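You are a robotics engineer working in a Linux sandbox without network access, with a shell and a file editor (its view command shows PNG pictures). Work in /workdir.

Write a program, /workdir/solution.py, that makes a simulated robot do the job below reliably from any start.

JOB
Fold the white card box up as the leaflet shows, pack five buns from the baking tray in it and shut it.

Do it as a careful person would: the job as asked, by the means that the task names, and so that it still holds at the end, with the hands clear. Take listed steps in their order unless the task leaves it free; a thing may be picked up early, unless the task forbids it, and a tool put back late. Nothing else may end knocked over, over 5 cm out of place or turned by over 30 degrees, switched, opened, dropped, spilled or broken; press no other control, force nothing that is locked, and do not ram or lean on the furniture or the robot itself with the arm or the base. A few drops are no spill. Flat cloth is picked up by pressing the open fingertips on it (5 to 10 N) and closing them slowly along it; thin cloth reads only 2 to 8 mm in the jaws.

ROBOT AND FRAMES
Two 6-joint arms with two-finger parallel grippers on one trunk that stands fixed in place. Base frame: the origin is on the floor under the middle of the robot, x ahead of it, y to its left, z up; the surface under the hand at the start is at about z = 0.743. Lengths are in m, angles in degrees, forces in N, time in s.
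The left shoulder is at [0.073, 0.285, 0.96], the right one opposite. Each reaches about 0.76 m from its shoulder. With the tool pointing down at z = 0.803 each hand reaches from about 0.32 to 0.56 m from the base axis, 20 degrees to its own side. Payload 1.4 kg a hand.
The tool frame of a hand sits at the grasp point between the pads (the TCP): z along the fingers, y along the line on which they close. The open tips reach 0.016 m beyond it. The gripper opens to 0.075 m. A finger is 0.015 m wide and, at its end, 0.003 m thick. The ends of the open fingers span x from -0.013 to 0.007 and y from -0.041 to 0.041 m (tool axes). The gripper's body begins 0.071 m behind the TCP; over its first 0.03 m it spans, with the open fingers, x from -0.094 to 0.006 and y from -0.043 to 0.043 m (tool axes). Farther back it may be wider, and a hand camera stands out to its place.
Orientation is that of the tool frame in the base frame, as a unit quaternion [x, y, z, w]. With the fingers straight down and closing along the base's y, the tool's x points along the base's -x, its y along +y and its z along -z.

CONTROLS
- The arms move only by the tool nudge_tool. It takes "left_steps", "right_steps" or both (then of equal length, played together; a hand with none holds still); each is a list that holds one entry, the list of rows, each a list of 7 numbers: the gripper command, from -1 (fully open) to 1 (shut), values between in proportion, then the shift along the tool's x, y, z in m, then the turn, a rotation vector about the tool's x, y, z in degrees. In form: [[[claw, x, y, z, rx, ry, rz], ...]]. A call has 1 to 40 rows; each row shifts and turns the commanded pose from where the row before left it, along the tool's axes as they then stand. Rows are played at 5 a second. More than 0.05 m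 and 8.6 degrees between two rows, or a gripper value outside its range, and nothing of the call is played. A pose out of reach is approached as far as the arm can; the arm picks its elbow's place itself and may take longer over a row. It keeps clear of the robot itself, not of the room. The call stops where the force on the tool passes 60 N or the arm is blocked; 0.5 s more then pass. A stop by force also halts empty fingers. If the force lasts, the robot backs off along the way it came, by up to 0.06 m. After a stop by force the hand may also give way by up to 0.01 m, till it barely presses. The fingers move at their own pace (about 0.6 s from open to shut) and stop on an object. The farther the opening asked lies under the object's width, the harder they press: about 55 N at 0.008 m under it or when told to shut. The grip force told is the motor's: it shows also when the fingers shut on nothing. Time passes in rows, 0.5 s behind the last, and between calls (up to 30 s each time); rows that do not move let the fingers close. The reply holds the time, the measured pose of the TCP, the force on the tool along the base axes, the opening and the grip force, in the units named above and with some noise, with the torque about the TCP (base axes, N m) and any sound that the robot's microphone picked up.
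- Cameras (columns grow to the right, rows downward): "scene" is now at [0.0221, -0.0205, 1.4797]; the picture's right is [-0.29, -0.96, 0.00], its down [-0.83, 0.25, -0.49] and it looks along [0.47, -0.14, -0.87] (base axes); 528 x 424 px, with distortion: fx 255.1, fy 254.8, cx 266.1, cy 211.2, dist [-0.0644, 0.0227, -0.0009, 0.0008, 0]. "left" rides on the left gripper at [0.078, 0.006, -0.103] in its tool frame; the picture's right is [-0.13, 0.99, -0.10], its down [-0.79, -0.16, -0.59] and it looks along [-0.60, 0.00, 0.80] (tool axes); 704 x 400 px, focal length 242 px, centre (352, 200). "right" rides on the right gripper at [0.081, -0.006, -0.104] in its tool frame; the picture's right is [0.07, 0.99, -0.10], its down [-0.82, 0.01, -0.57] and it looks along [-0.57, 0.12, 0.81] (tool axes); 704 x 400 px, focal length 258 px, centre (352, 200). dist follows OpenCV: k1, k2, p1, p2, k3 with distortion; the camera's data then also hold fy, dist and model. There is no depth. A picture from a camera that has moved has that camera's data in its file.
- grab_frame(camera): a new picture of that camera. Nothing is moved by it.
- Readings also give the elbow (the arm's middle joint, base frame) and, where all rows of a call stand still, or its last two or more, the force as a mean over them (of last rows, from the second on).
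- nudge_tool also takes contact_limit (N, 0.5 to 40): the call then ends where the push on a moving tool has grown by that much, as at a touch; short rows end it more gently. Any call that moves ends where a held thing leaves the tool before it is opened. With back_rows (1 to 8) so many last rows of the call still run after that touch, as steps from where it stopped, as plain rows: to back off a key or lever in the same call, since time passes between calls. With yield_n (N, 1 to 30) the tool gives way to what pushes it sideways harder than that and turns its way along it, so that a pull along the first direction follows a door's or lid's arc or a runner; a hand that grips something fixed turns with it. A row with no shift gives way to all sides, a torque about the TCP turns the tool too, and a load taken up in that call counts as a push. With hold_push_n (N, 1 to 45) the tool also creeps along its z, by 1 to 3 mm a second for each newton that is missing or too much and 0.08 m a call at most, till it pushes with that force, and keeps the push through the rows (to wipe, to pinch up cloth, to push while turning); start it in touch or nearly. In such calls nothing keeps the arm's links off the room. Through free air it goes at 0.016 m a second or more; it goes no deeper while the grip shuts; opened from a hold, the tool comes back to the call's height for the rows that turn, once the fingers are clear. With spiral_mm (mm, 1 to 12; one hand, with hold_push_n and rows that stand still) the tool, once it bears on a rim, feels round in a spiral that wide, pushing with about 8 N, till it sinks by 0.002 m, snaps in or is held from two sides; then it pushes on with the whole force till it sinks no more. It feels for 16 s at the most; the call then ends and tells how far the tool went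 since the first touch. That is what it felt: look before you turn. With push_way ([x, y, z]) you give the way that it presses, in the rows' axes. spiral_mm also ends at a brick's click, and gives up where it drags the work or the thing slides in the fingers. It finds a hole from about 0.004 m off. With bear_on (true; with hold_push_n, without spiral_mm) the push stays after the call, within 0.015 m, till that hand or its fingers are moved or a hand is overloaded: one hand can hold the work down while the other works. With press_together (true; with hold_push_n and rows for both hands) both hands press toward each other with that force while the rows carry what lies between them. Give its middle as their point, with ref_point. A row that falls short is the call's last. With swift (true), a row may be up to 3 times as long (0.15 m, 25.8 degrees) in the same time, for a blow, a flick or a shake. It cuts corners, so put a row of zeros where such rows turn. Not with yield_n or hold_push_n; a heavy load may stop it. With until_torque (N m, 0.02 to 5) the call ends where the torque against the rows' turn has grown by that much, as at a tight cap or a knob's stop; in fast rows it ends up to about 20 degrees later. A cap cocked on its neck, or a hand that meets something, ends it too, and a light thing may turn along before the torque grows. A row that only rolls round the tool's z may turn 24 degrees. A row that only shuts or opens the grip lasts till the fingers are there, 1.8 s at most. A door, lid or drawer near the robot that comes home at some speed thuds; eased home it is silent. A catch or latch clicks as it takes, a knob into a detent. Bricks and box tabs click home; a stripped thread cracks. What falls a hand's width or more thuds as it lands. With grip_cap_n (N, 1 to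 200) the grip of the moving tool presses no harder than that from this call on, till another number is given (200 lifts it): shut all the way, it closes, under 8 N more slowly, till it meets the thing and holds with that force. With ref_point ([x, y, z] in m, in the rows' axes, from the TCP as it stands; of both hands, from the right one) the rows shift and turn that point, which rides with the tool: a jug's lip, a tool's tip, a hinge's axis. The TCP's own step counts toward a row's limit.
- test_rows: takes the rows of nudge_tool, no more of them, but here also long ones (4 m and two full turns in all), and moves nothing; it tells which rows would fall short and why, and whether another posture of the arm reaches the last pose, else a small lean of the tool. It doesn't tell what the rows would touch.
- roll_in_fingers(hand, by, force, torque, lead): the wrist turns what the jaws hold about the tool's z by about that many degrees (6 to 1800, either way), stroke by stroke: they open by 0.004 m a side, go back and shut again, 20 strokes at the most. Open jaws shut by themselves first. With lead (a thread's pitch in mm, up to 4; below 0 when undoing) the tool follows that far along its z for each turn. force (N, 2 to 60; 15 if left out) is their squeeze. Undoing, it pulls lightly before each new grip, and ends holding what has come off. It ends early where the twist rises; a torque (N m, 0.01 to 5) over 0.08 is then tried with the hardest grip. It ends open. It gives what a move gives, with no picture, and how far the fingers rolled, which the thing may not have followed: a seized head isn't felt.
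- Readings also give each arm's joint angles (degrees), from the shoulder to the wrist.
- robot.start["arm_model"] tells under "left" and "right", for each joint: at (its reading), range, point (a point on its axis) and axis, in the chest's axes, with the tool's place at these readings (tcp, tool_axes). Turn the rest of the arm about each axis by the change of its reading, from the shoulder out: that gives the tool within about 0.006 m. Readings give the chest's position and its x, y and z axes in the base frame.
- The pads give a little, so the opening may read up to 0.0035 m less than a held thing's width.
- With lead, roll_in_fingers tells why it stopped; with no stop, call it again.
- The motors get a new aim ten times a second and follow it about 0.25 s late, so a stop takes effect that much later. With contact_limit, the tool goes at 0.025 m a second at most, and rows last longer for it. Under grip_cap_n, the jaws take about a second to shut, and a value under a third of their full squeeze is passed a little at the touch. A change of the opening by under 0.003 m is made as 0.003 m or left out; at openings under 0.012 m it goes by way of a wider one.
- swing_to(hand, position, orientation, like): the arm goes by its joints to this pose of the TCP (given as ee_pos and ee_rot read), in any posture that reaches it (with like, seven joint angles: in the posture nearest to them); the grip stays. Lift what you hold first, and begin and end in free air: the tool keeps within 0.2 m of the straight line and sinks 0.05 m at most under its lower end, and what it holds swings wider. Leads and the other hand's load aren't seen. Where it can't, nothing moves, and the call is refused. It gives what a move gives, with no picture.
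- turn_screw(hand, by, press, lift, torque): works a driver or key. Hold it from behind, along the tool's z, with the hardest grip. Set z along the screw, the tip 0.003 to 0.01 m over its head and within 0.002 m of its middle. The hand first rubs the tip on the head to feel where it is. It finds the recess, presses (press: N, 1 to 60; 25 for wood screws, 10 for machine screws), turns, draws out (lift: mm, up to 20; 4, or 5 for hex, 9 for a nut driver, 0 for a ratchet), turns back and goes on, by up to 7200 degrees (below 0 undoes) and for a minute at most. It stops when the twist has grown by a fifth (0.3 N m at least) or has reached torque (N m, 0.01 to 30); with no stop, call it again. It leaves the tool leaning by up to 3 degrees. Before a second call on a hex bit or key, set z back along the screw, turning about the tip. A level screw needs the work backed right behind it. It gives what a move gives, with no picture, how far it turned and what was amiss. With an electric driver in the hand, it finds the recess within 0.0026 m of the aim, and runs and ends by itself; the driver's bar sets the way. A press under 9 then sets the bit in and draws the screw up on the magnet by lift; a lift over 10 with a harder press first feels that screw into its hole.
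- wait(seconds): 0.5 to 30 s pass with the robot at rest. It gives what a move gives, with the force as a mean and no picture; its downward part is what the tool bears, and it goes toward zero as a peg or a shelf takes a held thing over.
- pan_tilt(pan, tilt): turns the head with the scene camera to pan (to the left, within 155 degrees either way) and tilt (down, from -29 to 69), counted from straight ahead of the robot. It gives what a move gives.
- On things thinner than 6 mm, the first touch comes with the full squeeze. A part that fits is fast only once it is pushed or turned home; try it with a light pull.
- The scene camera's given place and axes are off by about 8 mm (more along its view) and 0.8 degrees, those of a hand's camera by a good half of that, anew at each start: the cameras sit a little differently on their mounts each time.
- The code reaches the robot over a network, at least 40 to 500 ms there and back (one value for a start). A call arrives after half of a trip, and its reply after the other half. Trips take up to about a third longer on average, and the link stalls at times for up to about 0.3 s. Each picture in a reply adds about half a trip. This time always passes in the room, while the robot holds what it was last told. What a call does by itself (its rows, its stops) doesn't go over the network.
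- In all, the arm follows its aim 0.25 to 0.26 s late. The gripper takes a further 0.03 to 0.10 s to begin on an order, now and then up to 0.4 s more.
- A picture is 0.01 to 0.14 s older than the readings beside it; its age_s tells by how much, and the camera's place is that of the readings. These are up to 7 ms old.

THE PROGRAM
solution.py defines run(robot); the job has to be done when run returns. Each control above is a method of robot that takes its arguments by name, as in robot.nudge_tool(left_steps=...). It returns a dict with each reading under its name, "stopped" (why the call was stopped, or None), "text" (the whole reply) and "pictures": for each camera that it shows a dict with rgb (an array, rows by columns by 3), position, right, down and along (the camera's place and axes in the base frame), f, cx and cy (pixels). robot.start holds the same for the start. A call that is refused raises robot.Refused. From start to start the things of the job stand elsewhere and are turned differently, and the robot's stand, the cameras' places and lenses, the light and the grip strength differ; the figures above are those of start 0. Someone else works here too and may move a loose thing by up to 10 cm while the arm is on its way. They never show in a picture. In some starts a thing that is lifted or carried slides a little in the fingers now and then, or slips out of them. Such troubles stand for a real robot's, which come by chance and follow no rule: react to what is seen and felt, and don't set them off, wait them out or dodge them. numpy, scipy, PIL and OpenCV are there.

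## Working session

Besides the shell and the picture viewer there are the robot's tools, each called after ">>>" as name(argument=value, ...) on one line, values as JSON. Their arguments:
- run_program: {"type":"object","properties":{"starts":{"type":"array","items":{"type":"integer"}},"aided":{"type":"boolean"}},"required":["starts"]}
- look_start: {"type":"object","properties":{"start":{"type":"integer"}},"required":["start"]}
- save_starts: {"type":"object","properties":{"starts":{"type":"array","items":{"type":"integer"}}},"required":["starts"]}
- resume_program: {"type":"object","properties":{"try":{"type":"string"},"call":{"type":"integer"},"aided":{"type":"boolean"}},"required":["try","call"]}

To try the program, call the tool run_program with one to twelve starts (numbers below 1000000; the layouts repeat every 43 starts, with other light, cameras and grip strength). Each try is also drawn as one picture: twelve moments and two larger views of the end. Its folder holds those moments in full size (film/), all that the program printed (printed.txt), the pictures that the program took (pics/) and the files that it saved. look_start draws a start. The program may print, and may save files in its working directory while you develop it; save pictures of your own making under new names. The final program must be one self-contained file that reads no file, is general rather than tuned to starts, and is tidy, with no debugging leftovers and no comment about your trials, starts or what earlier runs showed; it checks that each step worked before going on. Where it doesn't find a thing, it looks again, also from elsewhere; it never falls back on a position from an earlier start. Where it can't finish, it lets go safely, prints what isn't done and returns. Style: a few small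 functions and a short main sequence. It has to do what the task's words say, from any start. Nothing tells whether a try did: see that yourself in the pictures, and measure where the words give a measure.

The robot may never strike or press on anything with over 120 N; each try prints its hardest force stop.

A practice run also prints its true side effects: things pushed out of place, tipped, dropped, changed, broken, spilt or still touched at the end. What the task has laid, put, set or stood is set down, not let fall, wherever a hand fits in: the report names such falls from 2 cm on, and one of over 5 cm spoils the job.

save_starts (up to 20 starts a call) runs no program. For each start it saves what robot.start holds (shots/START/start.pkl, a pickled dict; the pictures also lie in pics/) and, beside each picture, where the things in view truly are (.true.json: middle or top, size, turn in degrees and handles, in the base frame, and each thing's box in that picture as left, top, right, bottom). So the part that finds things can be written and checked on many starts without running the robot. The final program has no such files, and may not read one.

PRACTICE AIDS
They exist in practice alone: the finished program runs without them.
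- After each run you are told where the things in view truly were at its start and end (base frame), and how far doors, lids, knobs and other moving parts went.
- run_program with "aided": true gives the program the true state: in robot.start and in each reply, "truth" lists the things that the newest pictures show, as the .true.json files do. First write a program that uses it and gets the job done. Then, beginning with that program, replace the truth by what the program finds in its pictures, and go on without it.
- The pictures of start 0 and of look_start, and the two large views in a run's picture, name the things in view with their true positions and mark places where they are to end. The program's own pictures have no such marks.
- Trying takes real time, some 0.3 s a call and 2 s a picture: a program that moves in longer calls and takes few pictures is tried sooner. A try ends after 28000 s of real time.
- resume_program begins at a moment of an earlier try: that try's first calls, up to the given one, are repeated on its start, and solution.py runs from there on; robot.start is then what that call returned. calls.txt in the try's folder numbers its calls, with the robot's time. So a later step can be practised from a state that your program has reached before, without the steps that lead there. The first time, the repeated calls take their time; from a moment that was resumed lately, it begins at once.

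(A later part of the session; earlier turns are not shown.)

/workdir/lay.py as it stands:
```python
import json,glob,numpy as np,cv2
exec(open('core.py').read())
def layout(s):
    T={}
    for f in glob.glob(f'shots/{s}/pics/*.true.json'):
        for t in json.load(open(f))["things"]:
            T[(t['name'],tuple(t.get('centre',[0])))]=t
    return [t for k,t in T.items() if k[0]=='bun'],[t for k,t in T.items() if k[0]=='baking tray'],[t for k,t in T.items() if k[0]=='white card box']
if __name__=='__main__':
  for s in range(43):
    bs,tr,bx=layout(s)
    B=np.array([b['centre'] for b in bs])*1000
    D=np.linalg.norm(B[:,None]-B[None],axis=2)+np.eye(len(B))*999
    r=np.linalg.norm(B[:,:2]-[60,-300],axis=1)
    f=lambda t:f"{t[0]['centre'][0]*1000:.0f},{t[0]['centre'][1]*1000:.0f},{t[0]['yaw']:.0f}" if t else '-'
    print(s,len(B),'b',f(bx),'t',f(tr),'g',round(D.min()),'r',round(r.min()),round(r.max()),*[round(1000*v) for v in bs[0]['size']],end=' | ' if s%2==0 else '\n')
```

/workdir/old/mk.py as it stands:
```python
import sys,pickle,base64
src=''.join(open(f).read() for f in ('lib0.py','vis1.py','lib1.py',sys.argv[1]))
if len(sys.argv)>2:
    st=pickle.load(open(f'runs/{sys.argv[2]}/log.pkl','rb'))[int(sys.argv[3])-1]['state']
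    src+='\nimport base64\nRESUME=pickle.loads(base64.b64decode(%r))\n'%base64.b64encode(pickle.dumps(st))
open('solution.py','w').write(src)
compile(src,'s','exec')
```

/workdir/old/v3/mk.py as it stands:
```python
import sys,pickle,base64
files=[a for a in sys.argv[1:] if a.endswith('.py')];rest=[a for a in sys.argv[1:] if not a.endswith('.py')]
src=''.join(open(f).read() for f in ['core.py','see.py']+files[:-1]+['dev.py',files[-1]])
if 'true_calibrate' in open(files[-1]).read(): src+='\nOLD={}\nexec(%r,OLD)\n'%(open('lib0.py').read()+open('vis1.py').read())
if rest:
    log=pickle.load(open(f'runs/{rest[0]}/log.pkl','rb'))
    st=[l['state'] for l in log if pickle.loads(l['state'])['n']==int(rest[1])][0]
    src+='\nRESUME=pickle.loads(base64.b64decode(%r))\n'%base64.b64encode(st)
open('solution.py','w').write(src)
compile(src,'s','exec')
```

```bash
cd /workdir && cat x10.py && echo ------- && cat dev.py && echo ------ && cat mk.py && echo ----- && cat dry.py && echo ---- && cat hb.py
```

```text
def main(L, R, box, table):
    view = table.view()
    find_blank(view, box)
    seen = box.pose
    spots = [shift(0, -170, 90) @ turn(Z, 80) @ turn(Y, -15), shift(-60, -130, 120) @ turn(X, 15) @ turn(Z, 20), shift(30, -160, 120) @ turn(X, 20) @ turn(Z, 140)]
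    calibrate(R, box, spots, 3)
    move = shift(*(R.reading() - R.pose())[:3, 3])
    R.rebase(move)
    box.pose = move @ box.pose
    table.drift = box.pose @ inv(seen) @ table.drift
    park(R)
    buns = find_buns(table.view(), box)
    for k in range(20):
        try:
            hold = take_bun(R, box, buns[k % len(buns)], 20)
            buns[k % len(buns)] = np.r_[hold[:2, 3], box.level(15)]
            out = [f"z{(R.pose() - R.aim)[Z, 3]:.0f}", f"g{R.reply['right_grasp_force']:.1f}", f"{R.opening():.1f}"]
            try:
                for h in 10, 38, 66:
                    R.to(shift(z=h) @ hold, step=8).go(GENTLE)
                    out.append(f"{R.opening():.1f}")
                there = R.over(shift(400, 100, box.level(66)) @ turn(Z, 70) @ turn(Y, -20), 0)
                R.travel(there, box.level(66), 0).to(rows=8).go(GENTLE)
                out.append(f"{R.opening():.1f}")
                R.travel(shift(z=66) @ hold, box.level(66), 0).go(GENTLE)
                out.append(f"{R.opening():.1f}")
                if R.opening() > 20:
                    R.to(hold, step=8).to(rows=2).go(GENTLE)
            except Failed as e:
                out.append(f"LOST {R.opening():.1f} {e}")
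            note("@@", k, *out)
            R.to(width=max(55, R.opening() + 10), rows=4).to(R.aim @ shift(z=30), step=8).go(GENTLE)
        except Failed as e:
            note("@@", k, e)
-------


import pickle, base64, traceback, sys, zlib
np.set_printoptions(precision=1, suppress=True, linewidth=170)
RESUME, RESUMES = None, []
G = {}
SHORT = {"left side": "Ls", "right side": "Rs", "left front ear": "LF", "right front ear": "RF", "left back ear": "LB", "right back ear": "RB", "front wall": "fw", "wall top": "wt", "inner wall": "iw", "back wall": "bw", "lid": "lid", "left lid wing": "Lw", "right lid wing": "Rw", "lid flap": "fl"}
LONG = {v: k for k, v in SHORT.items()}
TRUE = {}


def note(*a):
    with open("notes.txt", "a") as f:
        print(*a, file=f)


def take_truth(r):
    for t in r.get("truth", []):
        if t["name"].startswith("white card box"):
            TRUE[t["name"][15:]] = t
    TRUE["buns"] = [np.multiply(1000, t["centre"]) for t in r.get("truth", []) if t["name"] == "bun"]
    TRUE["now"] = {t["name"][15:] for t in r.get("truth", [])}


def true_box():
    c = np.array(TRUE[""]["centre"]) * 1000
    a = TRUE[""]["yaw"]
    piv = {"front wall": -90, "back wall": 90, "left side": 180, "right side": 0}
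    ds = [np.angle(complex(*(np.array(TRUE[k]["pivot"]) * 1000 - c)[:2]) * np.exp(-1j * np.radians(a + v))) for k, v in piv.items() if k in TRUE["now"]]
    box = Box(shift(*c) @ turn(Z, a + np.degrees(np.mean(ds + [0]))))
    for k in SHORT:
        if k in TRUE:
            box.angles[k] = TRUE[k]["now"]
    return box


def truth_text():
    if "" not in TRUE:
        return ""
    t = TRUE[""]
    out = f"box {' '.join(str(round(v * 1000)) for v in t['centre'])} {t['yaw']:.0f}" + (f" tilt {t['tilt']}" if t["tilt"] else "")
    return out + "".join(f" {s}{'' if k in TRUE['now'] else '?'}{TRUE[k]['now']:.0f}" for k, s in SHORT.items() if k in TRUE and abs(TRUE[k]["now"]) > 1.5)


class Spy:
    def __init__(self, robot):
        self.real, self.start, self.Refused, self.log = robot, dict(robot.start), robot.Refused, []
        self.n0, self.told = 0, []
        if RESUME:
            self.start = dict(RESUME["start"], **robot.start)
            TRUE.update(RESUME["true"])
            self.n0 = RESUME["n"]
        self.last = self.start
        take_truth(robot.start)

    def state(self):
        out = {k: {n: v for n, v in o.__dict__.items() if n not in ("robot", "queue", "reply", "view", "other")} for k, o in G.items()}
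        return pickle.dumps(dict(out, n=self.n0 + len(self.log), true=TRUE, start={k: v for k, v in dict(self.start, **self.last).items() if k not in ("pictures", "truth")}))

    def __getattr__(self, name):
        def call(**kw):
            r = getattr(self.real, name)(**kw)
            if name == "test_rows":
                if "every row is in reach" not in r["text"]:
                    note("   TEST", r["text"][:260].replace("\n", " "))
                self.log.append(dict(self.last, call=name, pictures={}))
                self.log[-1]["state"] = self.state()
                return r
            take_truth(r) if "truth" in r else 0
            self.log.append(dict(r, call=name))
            words = [self.n0 + len(self.log), name[:4]]
            if "left_ee_pos" in r:
                self.last = r
            else:
                self.log[-1] = dict(self.last, **self.log[-1])
            for side in ("left", "right"):
                if side + "_steps" in kw and name == "nudge_tool" and side in G:
                    a = G[side]
                    a.reply = r
                    B = G["box"].pose
                    p, g = inv(B) @ a.pose(), inv(B) @ a.aim
                    words[1:] = [f"{r['t']:.0f}s", side[0], np.round(p[:3, 3]).astype(int), "err", np.round(np.r_[(p - g)[:3, 3], twist(p @ inv(g))[3:]]).astype(int), f"w {a.opening():.1f}/{a.width:.0f}"] + ([f"F{np.round(r[side + '_force']).astype(int)} g{r[side + '_grasp_force']:.0f}"] if norm(r[side + "_force"]) > 6 else [])
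            extra = [l for l in r.get("text", "").split("\n") if not l.startswith(("t:", "left_", "right_", "chest", "head", "left joints", "right joints"))]
            if name != "grab_frame":
                now = truth_text().split()
                note(*words, "|", *now[1:5] * (now[:5] != self.told[:5]), *[w for w in now[5:] if w not in self.told and "?" not in w], *extra)
                self.told = [w.replace("?", "") for w in now]
            self.log[-1]["state"] = self.state()
            return r
        return call

    def mark(self, text=""):
        if self.log:
            self.log[-1]["state"] = self.state()
        note("##", text, "call", self.n0 + len(self.log), truth_text())


def run(robot):
    global RESUME
    if RESUMES:
        RESUME = min(RESUMES, key=lambda s: abs(s["start"]["t"] - robot.start["t"]))
    spy = Spy(robot)
    L, R = G["left"], G["right"] = Arm(spy, "left"), Arm(spy, "right")
    G["box"] = Box(np.eye(4))
    L.other, R.other = R, L
    table = Table(spy)
    try:
        if RESUME:
            for k in G:
                G[k].__dict__.update(RESUME[k])
            table.__dict__.update(RESUME["table"])
            for k in ("left", "right"):
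                glance(G[k])
        else:
            park(L), park(R)
        main(L, R, G["box"], table)
    except SystemError:
        pass
    except Exception:
        print(traceback.format_exc()[-600:])
    finally:
        spy.grab_frame(camera="scene")
        robot.pan_tilt(pan=150, tilt=-25)
        pickle.dump(spy.log, open("log.pkl", "wb"))
        pickle.dump({k: v for k, v in table.__dict__.items() if k != "robot"}, open("table.pkl", "wb"))


FIRST, LAST, TROUBLES = 0, 99, []


def main(L, R, box, table):
    for k, step in list(enumerate(STEPS))[FIRST:LAST]:
        ok = attempt(step, L, R, box, table)
        L.robot.mark(f"{k} {step.__name__}")
        if not ok:
            return print("NOT DONE", k)


def let_go(*arms, real=let_go):
    note("!! FAILED", sys.exc_info()[1], [f"{f.name}:{f.lineno}" for f in traceback.extract_tb(sys.exc_info()[2]) if f.name != "g"][1:])
    real(*arms)
    TROUBLES.append(1)
    if len(TROUBLES) > 2 or arms[0].reply["t"] > 3000:
        raise SystemError("enough")


def find_buns(view, box, *a, real=find_buns):
    buns = real(view, box, *a)
    note("    buns", *[np.round(carry(inv(box.pose), b)[:2]).astype(int) for b in buns], "true", *([np.round(carry(inv(true_box().pose), b)).astype(int) for b in TRUE.get("buns", [])] if "" in TRUE else []))
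    return buns


def watched(f):
    def g(arm, box, *a, **k):
        r = f(arm, box, *a, **k)
        if "" in TRUE:
            t = true_box()
            e = twist(inv(t.pose) @ box.pose)
            note("   ", f.__name__, f"{r:.2f}", "pose err", e[[0, 1, 2, 5]], *[f"{SHORT[n]} {box.angles[n]:.0f}/{t.angles[n]:.0f}" for n in SHORT if abs(box.angles[n] - t.angles[n]) > 2.5], "off", arm.offsets - (arm.usual if f.__name__ != "calibrate" else 0))
        else:
            note("   ", f.__name__, f"{r:.2f}", twist(box.pose)[[0, 1, 2, 5]], *[f"{SHORT[n]}{box.angles[n]:.0f}" for n in SHORT if abs(box.angles[n]) > 2.5])
        arm.robot.log[-1]["state"] = arm.robot.state()
        return r
    return g


look, calibrate, approach = watched(look), watched(calibrate), watched(approach)


def stays_down(*a, real=stays_down):
    r = real(*a)
    note("    stays_down", round(r, 2))
    return r


def take_bun(arm, box, *a, real=take_bun):
    r = real(arm, box, *a)
    note("    took", np.round(100 * bare_floor(arm.view, r)), f"lean {math.degrees(math.asin(r[2, 0])):.0f}")
    return r


def _fail(arm, why, real=Arm.fail):
    note("  ?? fail", arm.side, why, [f.name for f in traceback.extract_stack()][-5:-1])
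    real(arm, why)


Arm.fail = _fail


def card_beside(*a, real=card_beside):
    r = real(*a)
    note("    card_beside", round(r, 2))
    return r
------
# mk.py [extra.py] [first:last] [RUN CALL]
import sys,pickle,base64,zlib
A=sys.argv[1:]
extra=[a for a in A if a.endswith('.py')];span=[a for a in A if ':' in a];rest=[a for a in A if a not in extra+span]
src=''.join(open(f).read() for f in ['core.py','see.py','fold.py','buns.py','job.py']+(['dev.py']+extra if A!=['final'] else []))
if span: src+='\nFIRST,LAST=%s,%s\n'%tuple(span[0].split(':'))
sts=[]
for r,c in zip(rest[::2],rest[1::2]):
    log=pickle.load(open(f'runs/{r}/log.pkl','rb'))
    st=[s for s in (pickle.loads(l['state']) for l in log) if s['n']==int(c)][0]
    st['table']=pickle.load(open(f'runs/{r}/table.pkl','rb'));sts.append(st)
if sts: src+='\nRESUMES=pickle.loads(zlib.decompress(base64.b64decode(%r)))\n'%base64.b64encode(zlib.compress(pickle.dumps(sts)))
open('solution.py','w').write(src)
compile(src,'s','exec')
-----
exec(''.join(open(f+'.py').read() for f in 'core see fold buns job'.split()))
import pickle,sys,types
from lay import layout
class Fake:
    class Refused(Exception): pass
    def __init__(s,S): s.start=S;s.r=dict(S,stopped=None,text='click');s.t=0;s.n=0
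    def test_rows(s,**k): return {'text':''}
    def pan_tilt(s,**k): pass
    def wait(s,**k): return s.r
    def nudge_tool(s,grip_cap_n=0,**k):
        s.r=dict(s.r);s.n+=1
        for key,v in k.items():
            side=key[:-6];T=shift(*s.r[side+'_ee_pos']);T[:3,:3]=Rotation.from_quat(s.r[side+'_ee_rot']).as_matrix()
            for row in v[0]: T=T@untwist(row[1:])
            s.t+=len(v[0])/5+.7
            s.r[side+'_ee_pos'],s.r[side+'_ee_rot']=T[:3,3],Rotation.from_matrix(T[:3,:3]).as_quat()
            s.r[side+'_gripper_width']=max((1-row[0])/2*.075,.05 if grip_cap_n<5 else .002)
        return s.r
import lay
exec(''.join(open(f+'.py').read() for f in 'core see fold buns job'.split()).replace('3]) > 30:','3]) > 3000:'))
_f=Arm.fail
def _g(a,why):
    import traceback;print('  fail',why,[f.name for f in traceback.extract_stack()][3:-1]);_f(a,why)
Arm.fail=_g
for st in map(int,sys.argv[1:]):
    robot=Fake(pickle.load(open(f'shots/{st}/start.pkl','rb')))
    bs,_,b=layout(st);b=b[0];first=[shift(*np.multiply(1000,b['centre']))@turn(Z,b['yaw'])]
    BUNS=[np.multiply(1000,u['centre']) for u in bs]
    def find_blank(view,box):
        box.pose=first.pop() if first else shift(410,230,box.level(0))@turn(Z,b['yaw']);return 1
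    Table.view=lambda s:None;Table.chart=lambda *a:None;Table.station=lambda s,box,x,y,h,*a,**k:shift(x,y,box.level(0))@turn(Z,h)
    Arm.view=types.SimpleNamespace(play=np.zeros(6),share=1);glance=lambda arm:arm.view
    true_up_bracket=match=locate=lambda *a,**k:1
    def look(arm,box):
        loose,box.loose=box.loose,{}
        arm.travel(arm.over(arm.aim,box.level(95)),0).to().go()
        for n in loose: box.angles[n]+=8*(box.angles[n]>70)
    find_buns=lambda view,box:list(BUNS)
    free_side=stays_down=lambda *a:1;card_beside=lambda *a:0;Table.angle=lambda *a:30
    if st==int(sys.argv[1]): real=move_bun
    def move_bun(arm,box,bun,seat,*a):
        real(arm,box,bun,seat,*a);bun[:]=carry(box.pose,[*seat,15])
    run(robot);print(st,round(robot.t),robot.n,end='; ')
----
# held bun in the hand's frame, per grasp
import sys
sys.argv.append('x')
exec(open('t47.py').read())
import glob
for p in sys.argv[1:-1]:
  for d in sorted(glob.glob(f'runs/{p}*')):
    log=pickle.load(open(d+'/log.pkl','rb'));out=[];prev=None
    for l in log:
        if l['call']!='nudge_tool':continue
        st=pickle.loads(l['state'])
        if st['box']['angles']['back wall']<15: continue
        cur=None
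        for k in ('left','right'):
            w=l[k+'_gripper_width']*1000
            if st[k]['width']==0 and w>15:
                A=Arm(types.SimpleNamespace(start=st['start']),k);A.__dict__.update(st[k]);TRUE.clear();TRUE.update(st['true'])
                B=[t for t in l.get('truth',[]) if t['name']=='bun']
                if not B: continue
                M=inv(A.pose())@st['box']['pose']@inv(true_box().pose)
                b=min(B,key=lambda t:norm(carry(M,np.multiply(1000,t['centre']))));c=carry(M,np.multiply(1000,b['centre']))
                cur=k
                if prev is None: out.append(f"\n{d[5:].replace('start','')} {st['n']} {k[0]} s{b['size'][0]*1000:.0f} lean{math.degrees(math.asin(A.pose()[2,0])):.0f}:")
                out.append(f"w{w:.1f}g{l[k+'_grasp_force']:.1f}({c[0]:.0f},{c[2]:.0f})t{b.get('tilt',0)}"+' LEFT'*bool(l['stopped']))
        prev=cur
    print(*out,end='')
```

```bash
cd /workdir && sed -i 's/free_side=stays_down=lambda \*a:1;/bare_floor=lambda *a:np.array([1.,0]);stays_down=lambda *a:1;/' dry.py && timeout 500 python3 dry.py 1 9 20; python3 mk.py x10.py
```

```text
1 1011 406; 9 1015 405; 20 1013 406; 
```

>>> run_program(starts=[0,43,49,71,57,46], aided=true)

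```text
start 0: the program ran to its end; ended at 867 s after 466 calls; force stops 0; side effects: the hand isn't clear of concha; picture: runs/101_start0/film.png
truly, at the start (base frame, m): white card box middle [0.449, 0.038, 0.744], turned -4.0 degrees; bun middle [0.418, -0.237, 0.759], turned -158.0 degrees; white card box inside top [0.449, 0.04, 0.746], turned -4.0 degrees; bun middle [0.327, -0.416, 0.759], turned 102.0 degrees; bun middle [0.479, -0.296, 0.759], turned 156.0 degrees; bun middle [0.349, -0.343, 0.759], turned -112.0 degrees; bun middle [0.258, -0.351, 0.759], turned -38.0 degrees; baking tray middle [0.371, -0.322, 0.748], turned 125.0 degrees; white card box left side middle [0.333, 0.045, 0.744], turned to 0.0 degrees (shut 90.0, open 0.0); white card box left front ear middle [0.326, -0.077, 0.744], turned to -0.0 degrees (shut 90.0, open 0.0); white card box left back ear middle [0.341, 0.166, 0.744], turned to 0.0 degrees (shut 90.0, open 0.0); white card box front wall middle [0.442, -0.083, 0.744], turned to -0.0 degrees (shut 90.0, open 0.0); white card box wall top middle [0.44, -0.111, 0.744], turned to -0.0 degrees (shut 90.0, open 0.0); white card box inner wall middle [0.438, -0.138, 0.744], turned to 0.0 degrees (shut 90.0, open 0.0); white card box back wall middle [0.457, 0.159, 0.744], turned to -0.0 degrees (shut 90.0, open 0.0); white card box right side middle [0.565, 0.031, 0.744], turned to 0.0 degrees (shut 90.0, open 0.0)
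truly, at the end (base frame, m): white card box middle [0.449, 0.038, 0.744], turned -4.0 degrees; bun middle [0.377, -0.427, 0.759], turned 113.0 degrees; white card box inside top [0.449, 0.04, 0.746], turned -4.0 degrees; bun middle [0.439, -0.277, 0.759], turned -143.0 degrees; bun middle [0.314, -0.386, 0.759], turned -43.0 degrees; bun middle [0.359, -0.338, 0.759], turned -125.0 degrees; bun middle [0.486, -0.337, 0.759], turned 158.0 degrees; baking tray middle [0.402, -0.344, 0.748], turned 129.0 degrees; white card box inner wall middle [0.438, -0.138, 0.744], turned to 0.0 degrees (shut 90.0, open 0.0); white card box wall top middle [0.44, -0.111, 0.744], turned to -0.0 degrees (shut 90.0, open 0.0); white card box front wall middle [0.442, -0.083, 0.744], turned to -0.0 degrees (shut 90.0, open 0.0); white card box right front ear middle [0.557, -0.091, 0.744], turned to -0.0 degrees (shut 90.0, open 0.0); white card box left front ear middle [0.326, -0.077, 0.744], turned to -0.0 degrees (shut 90.0, open 0.0); white card box left lid wing middle [0.358, 0.285, 0.744], turned to 0.0 degrees (shut 90.0, open 0.0); white card box lid flap middle [0.471, 0.386, 0.744], turned to 0.0 degrees (shut 90.0, open 0.0); white card box right side middle [0.565, 0.031, 0.744], turned to 0.0 degrees (shut 90.0, open 0.0)
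truly, parts that move: white card box left side turns from 90 (shut) to 0 (open) degrees: 0 at the start, 0 to 0 on the way, 0 at the end; white card box left front ear turns from 90 (shut) to 0 (open) degrees: -0 at the start, -0 to -0 on the way, -0 at the end; white card box left back ear turns from 90 (shut) to 0 (open) degrees: 0 at the start, 0 to 0 on the way, 0 at the end; white card box front wall turns from 90 (shut) to 0 (open) degrees: -0 at the start, -0 to -0 on the way, -0 at the end; white card box wall top turns from 90 (shut) to 0 (open) degrees: -0 at the start, -0 to -0 on the way, -0 at the end; white card box inner wall turns from 90 (shut) to 0 (open) degrees: 0 at the start, 0 to 0 on the way, 0 at the end; white card box back wall turns from 90 (shut) to 0 (open) degrees: -0 at the start, -0 to -0 on the way, -0 at the end; white card box right side turns from 90 (shut) to 0 (open) degrees: 0 at the start, 0 to 0 on the way, 0 at the end

start 43: the program ran to its end; ended at 540 s after 333 calls; force stops 0; side effects: concha broken; bun tray was pushed out of place; the hand isn't clear of concha; bun box hangs over the edge; picture: runs/101_start43/film.png
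truly, at the start (base frame, m): white card box middle [0.449, 0.038, 0.744], turned -4.0 degrees; bun middle [0.418, -0.237, 0.759], turned -158.0 degrees; white card box inside top [0.449, 0.04, 0.746], turned -4.0 degrees; bun middle [0.327, -0.416, 0.759], turned 102.0 degrees; bun middle [0.479, -0.296, 0.759], turned 156.0 degrees; bun middle [0.349, -0.343, 0.759], turned -112.0 degrees; bun middle [0.258, -0.351, 0.759], turned -38.0 degrees; white card box left front ear middle [0.326, -0.077, 0.744], turned to -0.0 degrees (shut 90.0, open 0.0); white card box left side middle [0.333, 0.045, 0.744], turned to 0.0 degrees (shut 90.0, open 0.0); white card box front wall middle [0.442, -0.083, 0.744], turned to -0.0 degrees (shut 90.0, open 0.0); baking tray middle [0.371, -0.322, 0.748], turned 125.0 degrees; white card box wall top middle [0.44, -0.111, 0.744], turned to -0.0 degrees (shut 90.0, open 0.0); white card box inner wall middle [0.438, -0.138, 0.744], turned to 0.0 degrees (shut 90.0, open 0.0); white card box left back ear middle [0.341, 0.166, 0.744], turned to 0.0 degrees (shut 90.0, open 0.0); white card box back wall middle [0.457, 0.159, 0.744], turned to -0.0 degrees (shut 90.0, open 0.0); white card box right front ear middle [0.557, -0.091, 0.744], turned to -0.0 degrees (shut 90.0, open 0.0)
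truly, at the end (base frame, m): white card box middle [0.314, 0.17, 0.745], turned -34.0 degrees; bun middle [0.395, -0.076, 0.759], turned -27.0 degrees; white card box inside top [0.315, 0.171, 0.746], turned -34.0 degrees; bun middle [0.444, 0.047, 0.759], turned -10.0 degrees; bun middle [0.514, 0.013, 0.759], turned -176.0 degrees; bun middle [0.477, -0.052, 0.759], turned -75.0 degrees; bun middle [0.49, 0.097, 0.759], turned -146.0 degrees; white card box right front ear middle [0.342, 0.003, 0.745], turned to 0.0 degrees (shut 90.0, open 0.0); baking tray middle [0.466, -0.013, 0.748], turned 145.0 degrees; white card box right side middle [0.41, 0.105, 0.745], turned to -0.0 degrees (shut 90.0, open 0.0); white card box inner wall middle [0.215, 0.023, 0.745], turned to 0.0 degrees (shut 90.0, open 0.0); white card box wall top middle [0.231, 0.046, 0.744], turned to 0.0 degrees (shut 90.0, open 0.0); white card box front wall middle [0.246, 0.069, 0.745], turned to -0.0 degrees (shut 90.0, open 0.0); white card box left lid wing middle [0.36, 0.429, 0.745], turned to 0.0 degrees (shut 90.0, open 0.0); white card box left back ear middle [0.285, 0.335, 0.745], turned to 0.1 degrees (shut 90.0, open 0.0); white card box right back ear middle [0.477, 0.205, 0.745], turned to 0.0 degrees (shut 90.0, open 0.0)
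truly, parts that move: white card box left front ear turns from 90 (shut) to 0 (open) degrees: -0 at the start, -0 to -0 on the way, -0 at the end; white card box left side turns from 90 (shut) to 0 (open) degrees: 0 at the start, 0 to 0 on the way, 0 at the end; white card box front wall turns from 90 (shut) to 0 (open) degrees: -0 at the start, -0 to -0 on the way, -0 at the end; white card box wall top turns from 90 (shut) to 0 (open) degrees: -0 at the start, -0 to -0 on the way, 0 at the end; white card box inner wall turns from 90 (shut) to 0 (open) degrees: 0 at the start, 0 to 0 on the way, 0 at the end; white card box left back ear turns from 90 (shut) to 0 (open) degrees: 0 at the start, 0 to 0.1 on the way, 0.1 at the end; white card box back wall turns from 90 (shut) to 0 (open) degrees: -0 at the start, -0 to -0 on the way, 0 at the end; white card box right front ear turns from 90 (shut) to 0 (open) degrees: -0 at the start, -0 to -0 on the way, 0 at the end
solution.py:979: RuntimeWarning: invalid value encountered in divide
  return np.percentile(colours.min(2) / colours.max(2), (5, 25, 50), axis=1).mean(0)

start 49: the program ran to its end; ended at 697 s after 448 calls; force stops 0; side effects: concha was dropped, not set down; concha was dropped, not set down; the hand isn't clear of concha; bun was let fall 7 cm into its place; bun was let fall 6 cm into its place; picture: runs/101_start49/film.png
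truly, at the start (base frame, m): white card box middle [0.484, 0.091, 0.738], turned 15.0 degrees; bun middle [0.4, -0.386, 0.753], turned -109.0 degrees; white card box inside top [0.484, 0.093, 0.739], turned 15.0 degrees; bun middle [0.476, -0.355, 0.753], turned 151.0 degrees; bun middle [0.412, -0.212, 0.753], turned -139.0 degrees; bun middle [0.408, -0.289, 0.753], turned 147.0 degrees; bun middle [0.337, -0.219, 0.753], turned 129.0 degrees; white card box left side middle [0.372, 0.061, 0.738], turned to 0.0 degrees (shut 90.0, open 0.0); white card box left front ear middle [0.404, -0.057, 0.738], turned to -0.0 degrees (shut 90.0, open 0.0); baking tray middle [0.413, -0.283, 0.741], turned -157.0 degrees; white card box left back ear middle [0.341, 0.177, 0.738], turned to 0.0 degrees (shut 90.0, open 0.0); white card box front wall middle [0.516, -0.026, 0.738], turned to -0.0 degrees (shut 90.0, open 0.0); white card box wall top middle [0.523, -0.053, 0.738], turned to -0.0 degrees (shut 90.0, open 0.0); white card box inner wall middle [0.531, -0.079, 0.738], turned to 0.0 degrees (shut 90.0, open 0.0); white card box back wall middle [0.452, 0.208, 0.738], turned to -0.0 degrees (shut 90.0, open 0.0); white card box left lid wing middle [0.319, 0.295, 0.738], turned to 0.0 degrees (shut 90.0, open 0.0)
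truly, at the end (base frame, m): white card box middle [0.484, 0.091, 0.738], turned 15.0 degrees; bun middle [0.367, -0.276, 0.753], turned 149.0 degrees; bun middle [0.401, -0.111, 0.751], turned -171.0 degrees; bun middle [0.419, -0.224, 0.753], turned -144.0 degrees; bun middle [0.459, -0.316, 0.753], turned 136.0 degrees; bun middle [0.568, -0.317, 0.749], turned -53.0 degrees; baking tray middle [0.415, -0.282, 0.741], turned -157.0 degrees; white card box inner wall middle [0.531, -0.079, 0.738], turned to 0.0 degrees (shut 90.0, open 0.0); white card box left front ear middle [0.405, -0.057, 0.738], turned to -0.0 degrees (shut 90.0, open 0.0); white card box wall top middle [0.524, -0.052, 0.738], turned to 0.0 degrees (shut 90.0, open 0.0); white card box lid flap middle [0.393, 0.428, 0.738], turned to -0.0 degrees (shut 90.0, open 0.0); white card box front wall middle [0.516, -0.026, 0.738], turned to 0.0 degrees (shut 90.0, open 0.0); white card box left lid wing middle [0.319, 0.296, 0.738], turned to 0.0 degrees (shut 90.0, open 0.0); white card box lid middle [0.422, 0.32, 0.738], turned to 0.0 degrees (shut 90.0, open 0.0); white card box right front ear middle [0.629, 0.004, 0.738], turned to -0.0 degrees (shut 90.0, open 0.0); white card box left side middle [0.372, 0.061, 0.738], turned to -0.0 degrees (shut 90.0, open 0.0)
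truly, parts that move: white card box left side turns from 90 (shut) to 0 (open) degrees: 0 at the start, 0 to 0 on the way, -0 at the end; white card box left front ear turns from 90 (shut) to 0 (open) degrees: -0 at the start, -0 to -0 on the way, -0 at the end; white card box left back ear turns from 90 (shut) to 0 (open) degrees: 0 at the start, 0 to 0 on the way, 0 at the end; white card box front wall turns from 90 (shut) to 0 (open) degrees: -0 at the start, -0 to -0 on the way, 0 at the end; white card box wall top turns from 90 (shut) to 0 (open) degrees: -0 at the start, -0 to -0 on the way, 0 at the end; white card box inner wall turns from 90 (shut) to 0 (open) degrees: 0 at the start, 0 to 0 on the way, 0 at the end; white card box back wall turns from 90 (shut) to 0 (open) degrees: -0 at the start, -0 to -0 on the way, -0 at the end; white card box left lid wing turns from 90 (shut) to 0 (open) degrees: 0 at the start, 0 to 0 on the way, 0 at the end
solution.py:979: RuntimeWarning: invalid value encountered in divide
  return np.percentile(colours.min(2) / colours.max(2), (5, 25, 50), axis=1).mean(0)

start 71: the program ran to its end; ended at 695 s after 456 calls; force stops 0; side effects: concha was dropped, not set down; the hand isn't clear of concha; bun was let fall 12 cm into its place; picture: runs/101_start71/film.png
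truly, at the start (base frame, m): white card box middle [0.538, 0.15, 0.745], turned 36.0 degrees; bun middle [0.583, -0.141, 0.76], turned 67.0 degrees; white card box inside top [0.537, 0.151, 0.747], turned 36.0 degrees; bun middle [0.672, -0.111, 0.76], turned -2.0 degrees; bun middle [0.481, -0.098, 0.76], turned -98.0 degrees; bun middle [0.652, -0.204, 0.76], turned 14.0 degrees; bun middle [0.48, -0.166, 0.76], turned 115.0 degrees; white card box left back ear middle [0.373, 0.179, 0.745], turned to 0.0 degrees (shut 90.0, open 0.0); white card box left lid wing middle [0.31, 0.281, 0.745], turned to 0.0 degrees (shut 90.0, open 0.0); white card box left side middle [0.444, 0.081, 0.745], turned to 0.0 degrees (shut 90.0, open 0.0); white card box back wall middle [0.466, 0.248, 0.745], turned to -0.0 degrees (shut 90.0, open 0.0); white card box lid middle [0.398, 0.341, 0.745], turned to -0.0 degrees (shut 90.0, open 0.0); white card box left front ear middle [0.516, -0.017, 0.745], turned to -0.0 degrees (shut 90.0, open 0.0); white card box lid flap middle [0.332, 0.431, 0.745], turned to -0.0 degrees (shut 90.0, open 0.0); white card box front wall middle [0.609, 0.052, 0.745], turned to -0.0 degrees (shut 90.0, open 0.0)
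truly, at the end (base frame, m): white card box middle [0.538, 0.15, 0.745], turned 36.0 degrees; bun middle [0.586, -0.166, 0.76], turned 64.0 degrees; white card box inside top [0.537, 0.151, 0.747], turned 36.0 degrees; bun middle [0.649, -0.123, 0.76], turned -4.0 degrees; bun middle [0.51, -0.193, 0.76], turned 98.0 degrees; bun middle [0.656, -0.2, 0.76], turned 9.0 degrees; bun middle [0.559, -0.116, 0.76], turned -91.0 degrees; baking tray middle [0.579, -0.151, 0.749], turned 85.0 degrees; white card box left front ear middle [0.516, -0.017, 0.745], turned to -0.0 degrees (shut 90.0, open 0.0); white card box inner wall middle [0.642, 0.007, 0.745], turned to 0.0 degrees (shut 90.0, open 0.0); white card box wall top middle [0.626, 0.029, 0.745], turned to -0.0 degrees (shut 90.0, open 0.0); white card box front wall middle [0.609, 0.052, 0.745], turned to -0.0 degrees (shut 90.0, open 0.0); white card box left side middle [0.444, 0.081, 0.745], turned to 0.0 degrees (shut 90.0, open 0.0); white card box lid flap middle [0.332, 0.431, 0.745], turned to -0.0 degrees (shut 90.0, open 0.0); white card box right front ear middle [0.704, 0.119, 0.745], turned to -0.0 degrees (shut 90.0, open 0.0); white card box lid middle [0.398, 0.341, 0.745], turned to -0.0 degrees (shut 90.0, open 0.0)
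truly, parts that move: white card box left back ear turns from 90 (shut) to 0 (open) degrees: 0 at the start, 0 to 0 on the way, 0 at the end; white card box left lid wing turns from 90 (shut) to 0 (open) degrees: 0 at the start, 0 to 0 on the way, 0 at the end; white card box left side turns from 90 (shut) to 0 (open) degrees: 0 at the start, 0 to 0 on the way, 0 at the end; white card box back wall turns from 90 (shut) to 0 (open) degrees: -0 at the start, -0 to -0 on the way, -0 at the end; white card box lid turns from 90 (shut) to 0 (open) degrees: -0 at the start, -0 to -0 on the way, -0 at the end; white card box left front ear turns from 90 (shut) to 0 (open) degrees: -0 at the start, -0 to -0 on the way, -0 at the end; white card box lid flap turns from 90 (shut) to 0 (open) degrees: -0 at the start, -0 to -0 on the way, -0 at the end; white card box front wall turns from 90 (shut) to 0 (open) degrees: -0 at the start, -0 to -0 on the way, -0 at the end
solution.py:979: RuntimeWarning: invalid value encountered in divide
  return np.percentile(colours.min(2) / colours.max(2), (5, 25, 50), axis=1).mean(0)

start 57: the program ran to its end; ended at 690 s after 434 calls; force stops 0; side effects: the hand isn't clear of concha; bun was let fall 3 cm into its place; picture: runs/101_start57/film.png
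truly, at the start (base frame, m): white card box middle [0.291, 0.188, 0.741], turned -2.0 degrees; bun middle [0.249, -0.287, 0.756], turned 77.0 degrees; white card box inside top [0.291, 0.19, 0.743], turned -2.0 degrees; bun middle [0.328, -0.231, 0.756], turned -49.0 degrees; bun middle [0.33, -0.138, 0.756], turned 80.0 degrees; bun middle [0.419, -0.149, 0.756], turned 74.0 degrees; bun middle [0.35, -0.293, 0.756], turned 60.0 degrees; baking tray middle [0.335, -0.219, 0.744], turned 157.0 degrees; white card box wall top middle [0.287, 0.039, 0.741], turned to -0.0 degrees (shut 90.0, open 0.0); white card box front wall middle [0.288, 0.067, 0.741], turned to -0.0 degrees (shut 90.0, open 0.0); white card box inner wall middle [0.286, 0.012, 0.741], turned to 0.0 degrees (shut 90.0, open 0.0); white card box right front ear middle [0.404, 0.062, 0.741], turned to -0.0 degrees (shut 90.0, open 0.0); white card box left side middle [0.175, 0.192, 0.741], turned to 0.0 degrees (shut 90.0, open 0.0); white card box right side middle [0.408, 0.185, 0.741], turned to 0.0 degrees (shut 90.0, open 0.0); white card box back wall middle [0.295, 0.309, 0.741], turned to -0.0 degrees (shut 90.0, open 0.0); white card box left back ear middle [0.179, 0.312, 0.741], turned to 0.0 degrees (shut 90.0, open 0.0)
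truly, at the end (base frame, m): white card box middle [0.291, 0.188, 0.741], turned -2.0 degrees; bun middle [0.333, -0.153, 0.756], turned 77.0 degrees; white card box inside top [0.291, 0.19, 0.743], turned -2.0 degrees; bun middle [0.272, -0.294, 0.756], turned 84.0 degrees; bun middle [0.36, -0.291, 0.756], turned 60.0 degrees; bun middle [0.322, -0.231, 0.756], turned -58.0 degrees; bun middle [0.414, -0.182, 0.756], turned 74.0 degrees; baking tray middle [0.343, -0.219, 0.744], turned 156.0 degrees; white card box inner wall middle [0.286, 0.012, 0.741], turned to 0.0 degrees (shut 90.0, open 0.0); white card box lid flap middle [0.302, 0.537, 0.741], turned to 0.0 degrees (shut 90.0, open 0.0); white card box lid middle [0.298, 0.425, 0.741], turned to 0.0 degrees (shut 90.0, open 0.0); white card box right front ear middle [0.404, 0.062, 0.741], turned to -0.0 degrees (shut 90.0, open 0.0); white card box wall top middle [0.287, 0.039, 0.741], turned to -0.0 degrees (shut 90.0, open 0.0); white card box front wall middle [0.288, 0.067, 0.741], turned to -0.0 degrees (shut 90.0, open 0.0); white card box right lid wing middle [0.405, 0.425, 0.741], turned to 0.0 degrees (shut 90.0, open 0.0); white card box back wall middle [0.295, 0.309, 0.741], turned to -0.0 degrees (shut 90.0, open 0.0)
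truly, parts that move: white card box wall top turns from 90 (shut) to 0 (open) degrees: -0 at the start, -0 to -0 on the way, -0 at the end; white card box front wall turns from 90 (shut) to 0 (open) degrees: -0 at the start, -0 to -0 on the way, -0 at the end; white card box inner wall turns from 90 (shut) to 0 (open) degrees: 0 at the start, 0 to 0 on the way, 0 at the end; white card box right front ear turns from 90 (shut) to 0 (open) degrees: -0 at the start, -0 to -0 on the way, -0 at the end; white card box left side turns from 90 (shut) to 0 (open) degrees: 0 at the start, 0 to 0 on the way, 0 at the end; white card box right side turns from 90 (shut) to 0 (open) degrees: 0 at the start, 0 to 0 on the way, 0 at the end; white card box back wall turns from 90 (shut) to 0 (open) degrees: -0 at the start, -0 to -0 on the way, -0 at the end; white card box left back ear turns from 90 (shut) to 0 (open) degrees: 0 at the start, 0 to 0 on the way, 0 at the end

start 46: the program ran to its end; ended at 785 s after 460 calls; force stops 0; side effects: the hand isn't clear of concha; picture: runs/101_start46/film.png
truly, at the start (base frame, m): white card box middle [0.416, 0.175, 0.737], turned -8.0 degrees; bun middle [0.55, -0.149, 0.752], turned -165.0 degrees; white card box inside top [0.416, 0.177, 0.739], turned -8.0 degrees; bun middle [0.525, -0.237, 0.752], turned -57.0 degrees; bun middle [0.385, -0.113, 0.752], turned 35.0 degrees; bun middle [0.375, -0.187, 0.752], turned -66.0 degrees; bun middle [0.455, -0.175, 0.752], turned -95.0 degrees; baking tray middle [0.468, -0.169, 0.741], turned 68.0 degrees; white card box left front ear middle [0.284, 0.071, 0.737], turned to -0.0 degrees (shut 90.0, open 0.0); white card box inner wall middle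 [0.391, 0.001, 0.737], turned to 0.0 degrees (shut 90.0, open 0.0); white card box wall top middle [0.395, 0.028, 0.737], turned to -0.0 degrees (shut 90.0, open 0.0); white card box front wall middle [0.399, 0.055, 0.737], turned to -0.0 degrees (shut 90.0, open 0.0); white card box left side middle [0.301, 0.192, 0.737], turned to 0.0 degrees (shut 90.0, open 0.0); white card box right front ear middle [0.514, 0.038, 0.737], turned to -0.0 degrees (shut 90.0, open 0.0); white card box left back ear middle [0.318, 0.311, 0.737], turned to 0.0 degrees (shut 90.0, open 0.0); white card box right side middle [0.531, 0.159, 0.737], turned to 0.0 degrees (shut 90.0, open 0.0)
truly, at the end (base frame, m): white card box middle [0.416, 0.175, 0.737], turned -8.0 degrees; bun middle [0.411, -0.127, 0.752], turned 11.0 degrees; white card box inside top [0.416, 0.177, 0.739], turned -8.0 degrees; bun middle [0.388, -0.191, 0.752], turned -77.0 degrees; bun middle [0.472, -0.198, 0.752], turned -82.0 degrees; bun middle [0.535, -0.233, 0.752], turned -75.0 degrees; bun middle [0.565, -0.183, 0.752], turned 163.0 degrees; baking tray middle [0.475, -0.175, 0.741], turned 69.0 degrees; white card box right front ear middle [0.514, 0.038, 0.737], turned to -0.0 degrees (shut 90.0, open 0.0); white card box inner wall middle [0.391, 0.001, 0.737], turned to 0.0 degrees (shut 90.0, open 0.0); white card box left lid wing middle [0.345, 0.429, 0.737], turned to 0.0 degrees (shut 90.0, open 0.0); white card box wall top middle [0.395, 0.028, 0.737], turned to -0.0 degrees (shut 90.0, open 0.0); white card box front wall middle [0.399, 0.055, 0.737], turned to -0.0 degrees (shut 90.0, open 0.0); white card box left back ear middle [0.318, 0.311, 0.737], turned to 0.0 degrees (shut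 90.0, open 0.0); white card box lid flap middle [0.465, 0.521, 0.737], turned to 0.0 degrees (shut 90.0, open 0.0); white card box lid middle [0.45, 0.41, 0.737], turned to 0.0 degrees (shut 90.0, open 0.0)
truly, parts that move: white card box left front ear turns from 90 (shut) to 0 (open) degrees: -0 at the start, -0 to -0 on the way, -0 at the end; white card box inner wall turns from 90 (shut) to 0 (open) degrees: 0 at the start, 0 to 0 on the way, 0 at the end; white card box wall top turns from 90 (shut) to 0 (open) degrees: -0 at the start, -0 to -0 on the way, -0 at the end; white card box front wall turns from 90 (shut) to 0 (open) degrees: -0 at the start, -0 to -0 on the way, -0 at the end; white card box left side turns from 90 (shut) to 0 (open) degrees: 0 at the start, 0 to 0 on the way, 0 at the end; white card box right front ear turns from 90 (shut) to 0 (open) degrees: -0 at the start, -0 to -0 on the way, -0 at the end; white card box left back ear turns from 90 (shut) to 0 (open) degrees: 0 at the start, 0 to 0 on the way, 0 at the end; white card box right side turns from 90 (shut) to 0 (open) degrees: 0 at the start, 0 to 0 on the way, 0 at the end
solution.py:979: RuntimeWarning: invalid value encountered in divide
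  return np.percentile(colours.min(2) / colours.max(2), (5, 25, 50), axis=1).mean(0)
```

```bash
cd /workdir; for d in runs/101_*; do echo $d; grep -E '@@' $d/notes.txt | cut -c1-90; done
```

```text
runs/101_start0
@@ 0 z1 g2.6 41.9 41.9 41.9 41.9 41.9 41.6
@@ 1 z1 g4.7 38.6 38.6 38.6 38.6 38.6 38.6
@@ 2 z-0 g3.5 39.6 39.6 39.6 39.6 39.6 39.6
@@ 3 z1 g2.6 42.2 42.2 42.2 42.2 42.2 42.2
@@ 4 z2 g2.4 40.6 40.6 40.6 40.6 40.6 40.6
@@ 5 z1 g3.5 40.6 40.6 40.6 40.6 40.6 40.6
@@ 6 z1 g3.7 40.3 40.3 40.3 40.3 40.3 40.3
@@ 7 z1 g4.0 39.6 39.6 39.6 39.6 39.6 39.6
@@ 8 z0 g3.3 41.9 41.9 41.9 41.9 39.3 39.3
@@ 9 z2 g4.6 40.3 40.3 40.3 40.3 40.3 40.3
@@ 10 z1 g4.6 40.3 40.3 40.3 40.3 40.3 39.9
@@ 11 z1 g2.5 41.9 41.9 41.9 41.9 41.9 38.0
@@ 12 z0 g2.5 41.9 41.6 41.6 41.6 41.6 41.6
@@ 13 z0 g3.5 39.3 39.6 39.3 39.6 39.3 39.6
@@ 14 z1 g2.8 40.9 40.9 40.9 40.9 40.9 40.9
@@ 15 z1 g6.3 37.6 37.6 37.3 37.3 37.3 37.3
@@ 16 z1 g4.4 40.3 40.3 40.3 40.3 40.3 40.3
@@ 17 z-1 g2.3 41.3 41.3 41.3 41.3 41.3 41.3
@@ 18 z1 g2.7 41.3 41.3 41.3 41.3 41.3 41.3
@@ 19 z1 g3.6 41.3 41.3 41.3 41.3 41.3 41.3
runs/101_start43
@@ 0 z-1 g3.0 40.9 40.9 40.9 40.9 40.9 40.9
@@ 1 z1 g2.3 42.0 42.0 42.0 42.0 42.0 42.0
@@ 2 z1 g2.8 41.6 41.6 41.6 41.6 41.6 41.6
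@@ 3 z1 g3.5 41.3 41.3 41.3 41.3 41.3 41.3
@@ 4 z2 g3.1 41.3 41.3 41.3 41.3 41.3 41.3
@@ 5 z1 g2.0 49.0 44.8 42.7 42.7 42.7 42.7
@@ 6 z1 g3.2 42.3 42.0 42.0 42.0 42.0 42.0
@@ 7 z1 g3.2 40.6 40.6 40.6 40.6 40.6 40.6
@@ 8 z5 g6.3 32.5 32.5 33.3 33.3 LOST 0.0 the right arm lost its hold
@@ 9 z2 g3.7 41.3 41.3 41.3 41.3 41.3 41.3
@@ 10 a bun is not where it was
@@ 11 a bun is not where it was
@@ 12 a bun is not where it was
@@ 13 a bun is not where it was
@@ 14 z2 g4.1 41.3 41.3 41.3 41.3 41.3 41.3
@@ 15 a bun is not where it was
@@ 16 a bun is not where it was
@@ 17 a bun is not where it was
@@ 18 a bun is not where it was
@@ 19 z2 g3.6 42.3 42.3 42.3 42.3 42.3 35.3
runs/101_start46
@@ 0 z-0 g4.1 44.5 44.5 44.5 44.5 44.5 44.5
@@ 1 z-0 g4.3 44.2 44.2 44.2 44.2 44.2 44.2
@@ 2 z0 g4.1 41.8 41.8 41.8 41.5 41.8 41.8
@@ 3 z1 g2.9 43.5 43.5 43.5 43.5 43.5 43.5
@@ 4 z1 g4.6 43.2 43.2 43.2 43.2 43.2 43.2
@@ 5 z0 g4.1 44.5 44.5 44.5 44.5 44.5 44.5
@@ 6 z0 g3.0 45.2 45.2 45.2 45.2 45.2 45.2
@@ 7 z0 g4.9 41.8 41.8 41.8 41.8 41.8 41.8
@@ 8 z0 g4.0 41.5 41.5 41.5 41.5 41.5 41.5
@@ 9 z1 g4.2 43.9 43.9 43.9 43.9 42.2 42.2
@@ 10 z0 g3.5 45.6 45.6 45.6 45.6 45.6 45.6
@@ 11 z-0 g3.5 44.2 44.2 44.2 44.2 44.2 44.2
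@@ 12 z0 g2.9 42.5 42.5 45.9 42.5 42.5 42.5
@@ 13 z1 g3.4 42.8 42.8 42.8 42.8 42.8 42.8
@@ 14 z1 g3.4 44.9 44.9 44.9 44.9 44.9 44.9
@@ 15 z0 g3.9 44.2 43.9 44.2 44.2 44.2 44.2
@@ 16 z-0 g5.1 41.1 41.1 41.1 41.1 41.1 41.1
@@ 17 z0 g3.4 42.5 42.5 42.5 42.5 42.5 42.5
@@ 18 z1 g3.2 43.9 43.9 43.9 43.9 43.9 43.9
@@ 19 z1 g4.4 44.2 44.2 44.2 44.2 44.2 44.2
runs/101_start49
@@ 0 z2 g2.9 45.1 45.1 45.1 45.1 45.0 45.1
@@ 1 z2 g4.9 43.5 43.5 43.5 43.5 43.5 43.5
@@ 2 z2 g2.8 48.0 48.0 48.0 48.0 48.0 48.0
@@ 3 z2 g2.7 47.5 47.5 47.5 47.5 47.5 47.5
@@ 4 z2 g2.7 46.0 46.0 46.0 46.0 46.0 46.0
@@ 5 z1 g2.3 47.5 43.2 43.2 43.2 43.2 43.2
@@ 6 z2 g3.2 46.4 46.2 46.3 46.3 LOST 31.4 the right arm lost its hold
@@ 7 z2 g2.5 47.9 47.9 47.9 47.9 47.9 47.9
@@ 8 z2 g2.8 45.0 45.0 45.0 45.0 45.0 45.0
@@ 9 z1 g2.4 48.0 47.9 47.9 47.9 47.9 LOST 15.6 the right arm lost its hold
@@ 10 z2 g2.9 46.3 46.1 46.2 46.2 46.2 46.2
@@ 11 z1 g4.8 44.3 44.3 44.3 44.3 44.2 44.2
@@ 12 z2 g3.0 47.6 47.6 47.6 47.6 47.6 47.6
@@ 13 z1 g2.4 46.4 46.4 46.4 46.4 46.4 46.4
@@ 14 z1 g2.6 47.4 47.4 LOST 35.3 the right arm lost its hold
@@ 15 z1 g3.0 47.6 47.6 47.6 47.6 LOST 18.7 the right arm lost its hold
@@ 16 z2 g2.6 47.5 47.5 47.5 47.5 47.5 47.5
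@@ 17 z2 g3.0 47.3 47.3 47.3 47.3 47.3 47.3
@@ 18 z2 g3.3 44.9 44.9 44.9 44.9 44.9 44.9
@@ 19 z2 g2.7 47.4 47.3 47.3 47.3 47.4 47.4
runs/101_start57
@@ 0 z-2 g2.8 44.9 44.9 44.9 44.9 44.9 44.9
@@ 1 z-3 g3.9 44.3 44.3 44.3 44.3 44.3 44.3
@@ 2 z-3 g4.4 44.5 44.5 44.5 44.5 44.5 44.5
@@ 3 z-3 g2.7 46.1 46.1 46.1 46.1 46.1 46.1
@@ 4 z-2 g3.7 44.1 44.2 44.1 44.2 44.2 44.1
@@ 5 z-2 g3.4 43.7 43.7 43.7 43.7 43.7 43.7
@@ 6 z-4 g4.2 44.7 44.7 44.7 44.7 44.7 44.7
@@ 7 z-3 g2.8 45.0 45.0 45.0 45.0 45.0 45.0
@@ 8 z-3 g3.7 44.5 44.5 44.5 44.5 44.5 44.5
@@ 9 z-3 g3.9 44.5 44.5 44.5 44.5 44.5 44.5
@@ 10 z-2 g4.9 44.5 44.5 44.5 44.5 44.5 44.5
@@ 11 the right arm has no room for its work
@@ 12 z-3 g5.4 42.6 42.6 42.6 42.6 42.6 42.6
@@ 13 z-4 g3.0 44.6 44.6 44.6 44.6 44.6 44.5
@@ 14 z-2 g4.5 43.9 43.9 43.9 43.9 43.9 43.9
@@ 15 z-2 g3.0 46.3 46.3 46.3 46.3 46.3 46.3
@@ 16 z-4 g2.3 52.8 45.0 LOST 17.9 the right arm lost its hold
@@ 17 z-1 g4.0 44.5 44.5 44.5 44.5 44.5 44.5
@@ 18 z-2 g4.5 44.5 44.5 44.5 44.5 44.5 44.5
@@ 19 z-2 g3.5 43.6 43.6 44.9 43.6 43.6 43.6
runs/101_start71
@@ 0 z1 g3.1 48.1 48.1 48.1 48.1 48.1 48.1
@@ 1 z4 g4.1 47.4 47.4 46.2 45.0 45.0 45.0
@@ 2 z1 g5.6 46.6 46.6 46.6 46.6 46.6 46.6
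@@ 3 z3 g3.0 49.3 49.3 49.3 49.3 49.3 49.3
@@ 4 z1 g2.0 50.5 50.5 53.1 LOST 33.6 the right arm lost its hold
@@ 5 z1 g3.3 47.7 47.7 47.7 47.7 47.7 47.7
@@ 6 z3 g4.5 46.9 46.9 46.9 46.9 46.9 46.9
@@ 7 z2 g4.3 46.6 46.6 46.6 46.6 46.6 46.6
@@ 8 z4 g5.6 45.1 45.3 45.3 45.3 45.3 45.3
@@ 9 z1 g2.3 50.1 50.1 50.1 50.1 50.1 50.1
@@ 10 z1 g2.9 47.9 47.7 47.7 47.7 47.9 47.7
@@ 11 z2 g5.1 46.2 46.2 46.2 46.2 46.2 46.2
@@ 12 z-0 g6.7 43.8 43.8 43.8 43.8 43.8 43.8
@@ 13 z7 g2.5 47.5 47.5 47.5 47.5 47.5 47.5
@@ 14 z1 g4.6 45.7 45.7 45.7 45.7 45.7 45.7
@@ 15 z1 g3.1 49.5 49.6 49.5 49.5 49.5 49.5
@@ 16 z3 g2.5 49.6 49.6 49.6 49.6 49.6 49.6
@@ 17 z0 g5.1 46.0 46.0 46.0 46.0 46.0 46.0
@@ 18 z2 g2.6 47.9 47.9 47.9 47.9 47.9 47.9
@@ 19 z3 g4.0 47.3 47.3 47.3 47.3 47.3 47.3
```

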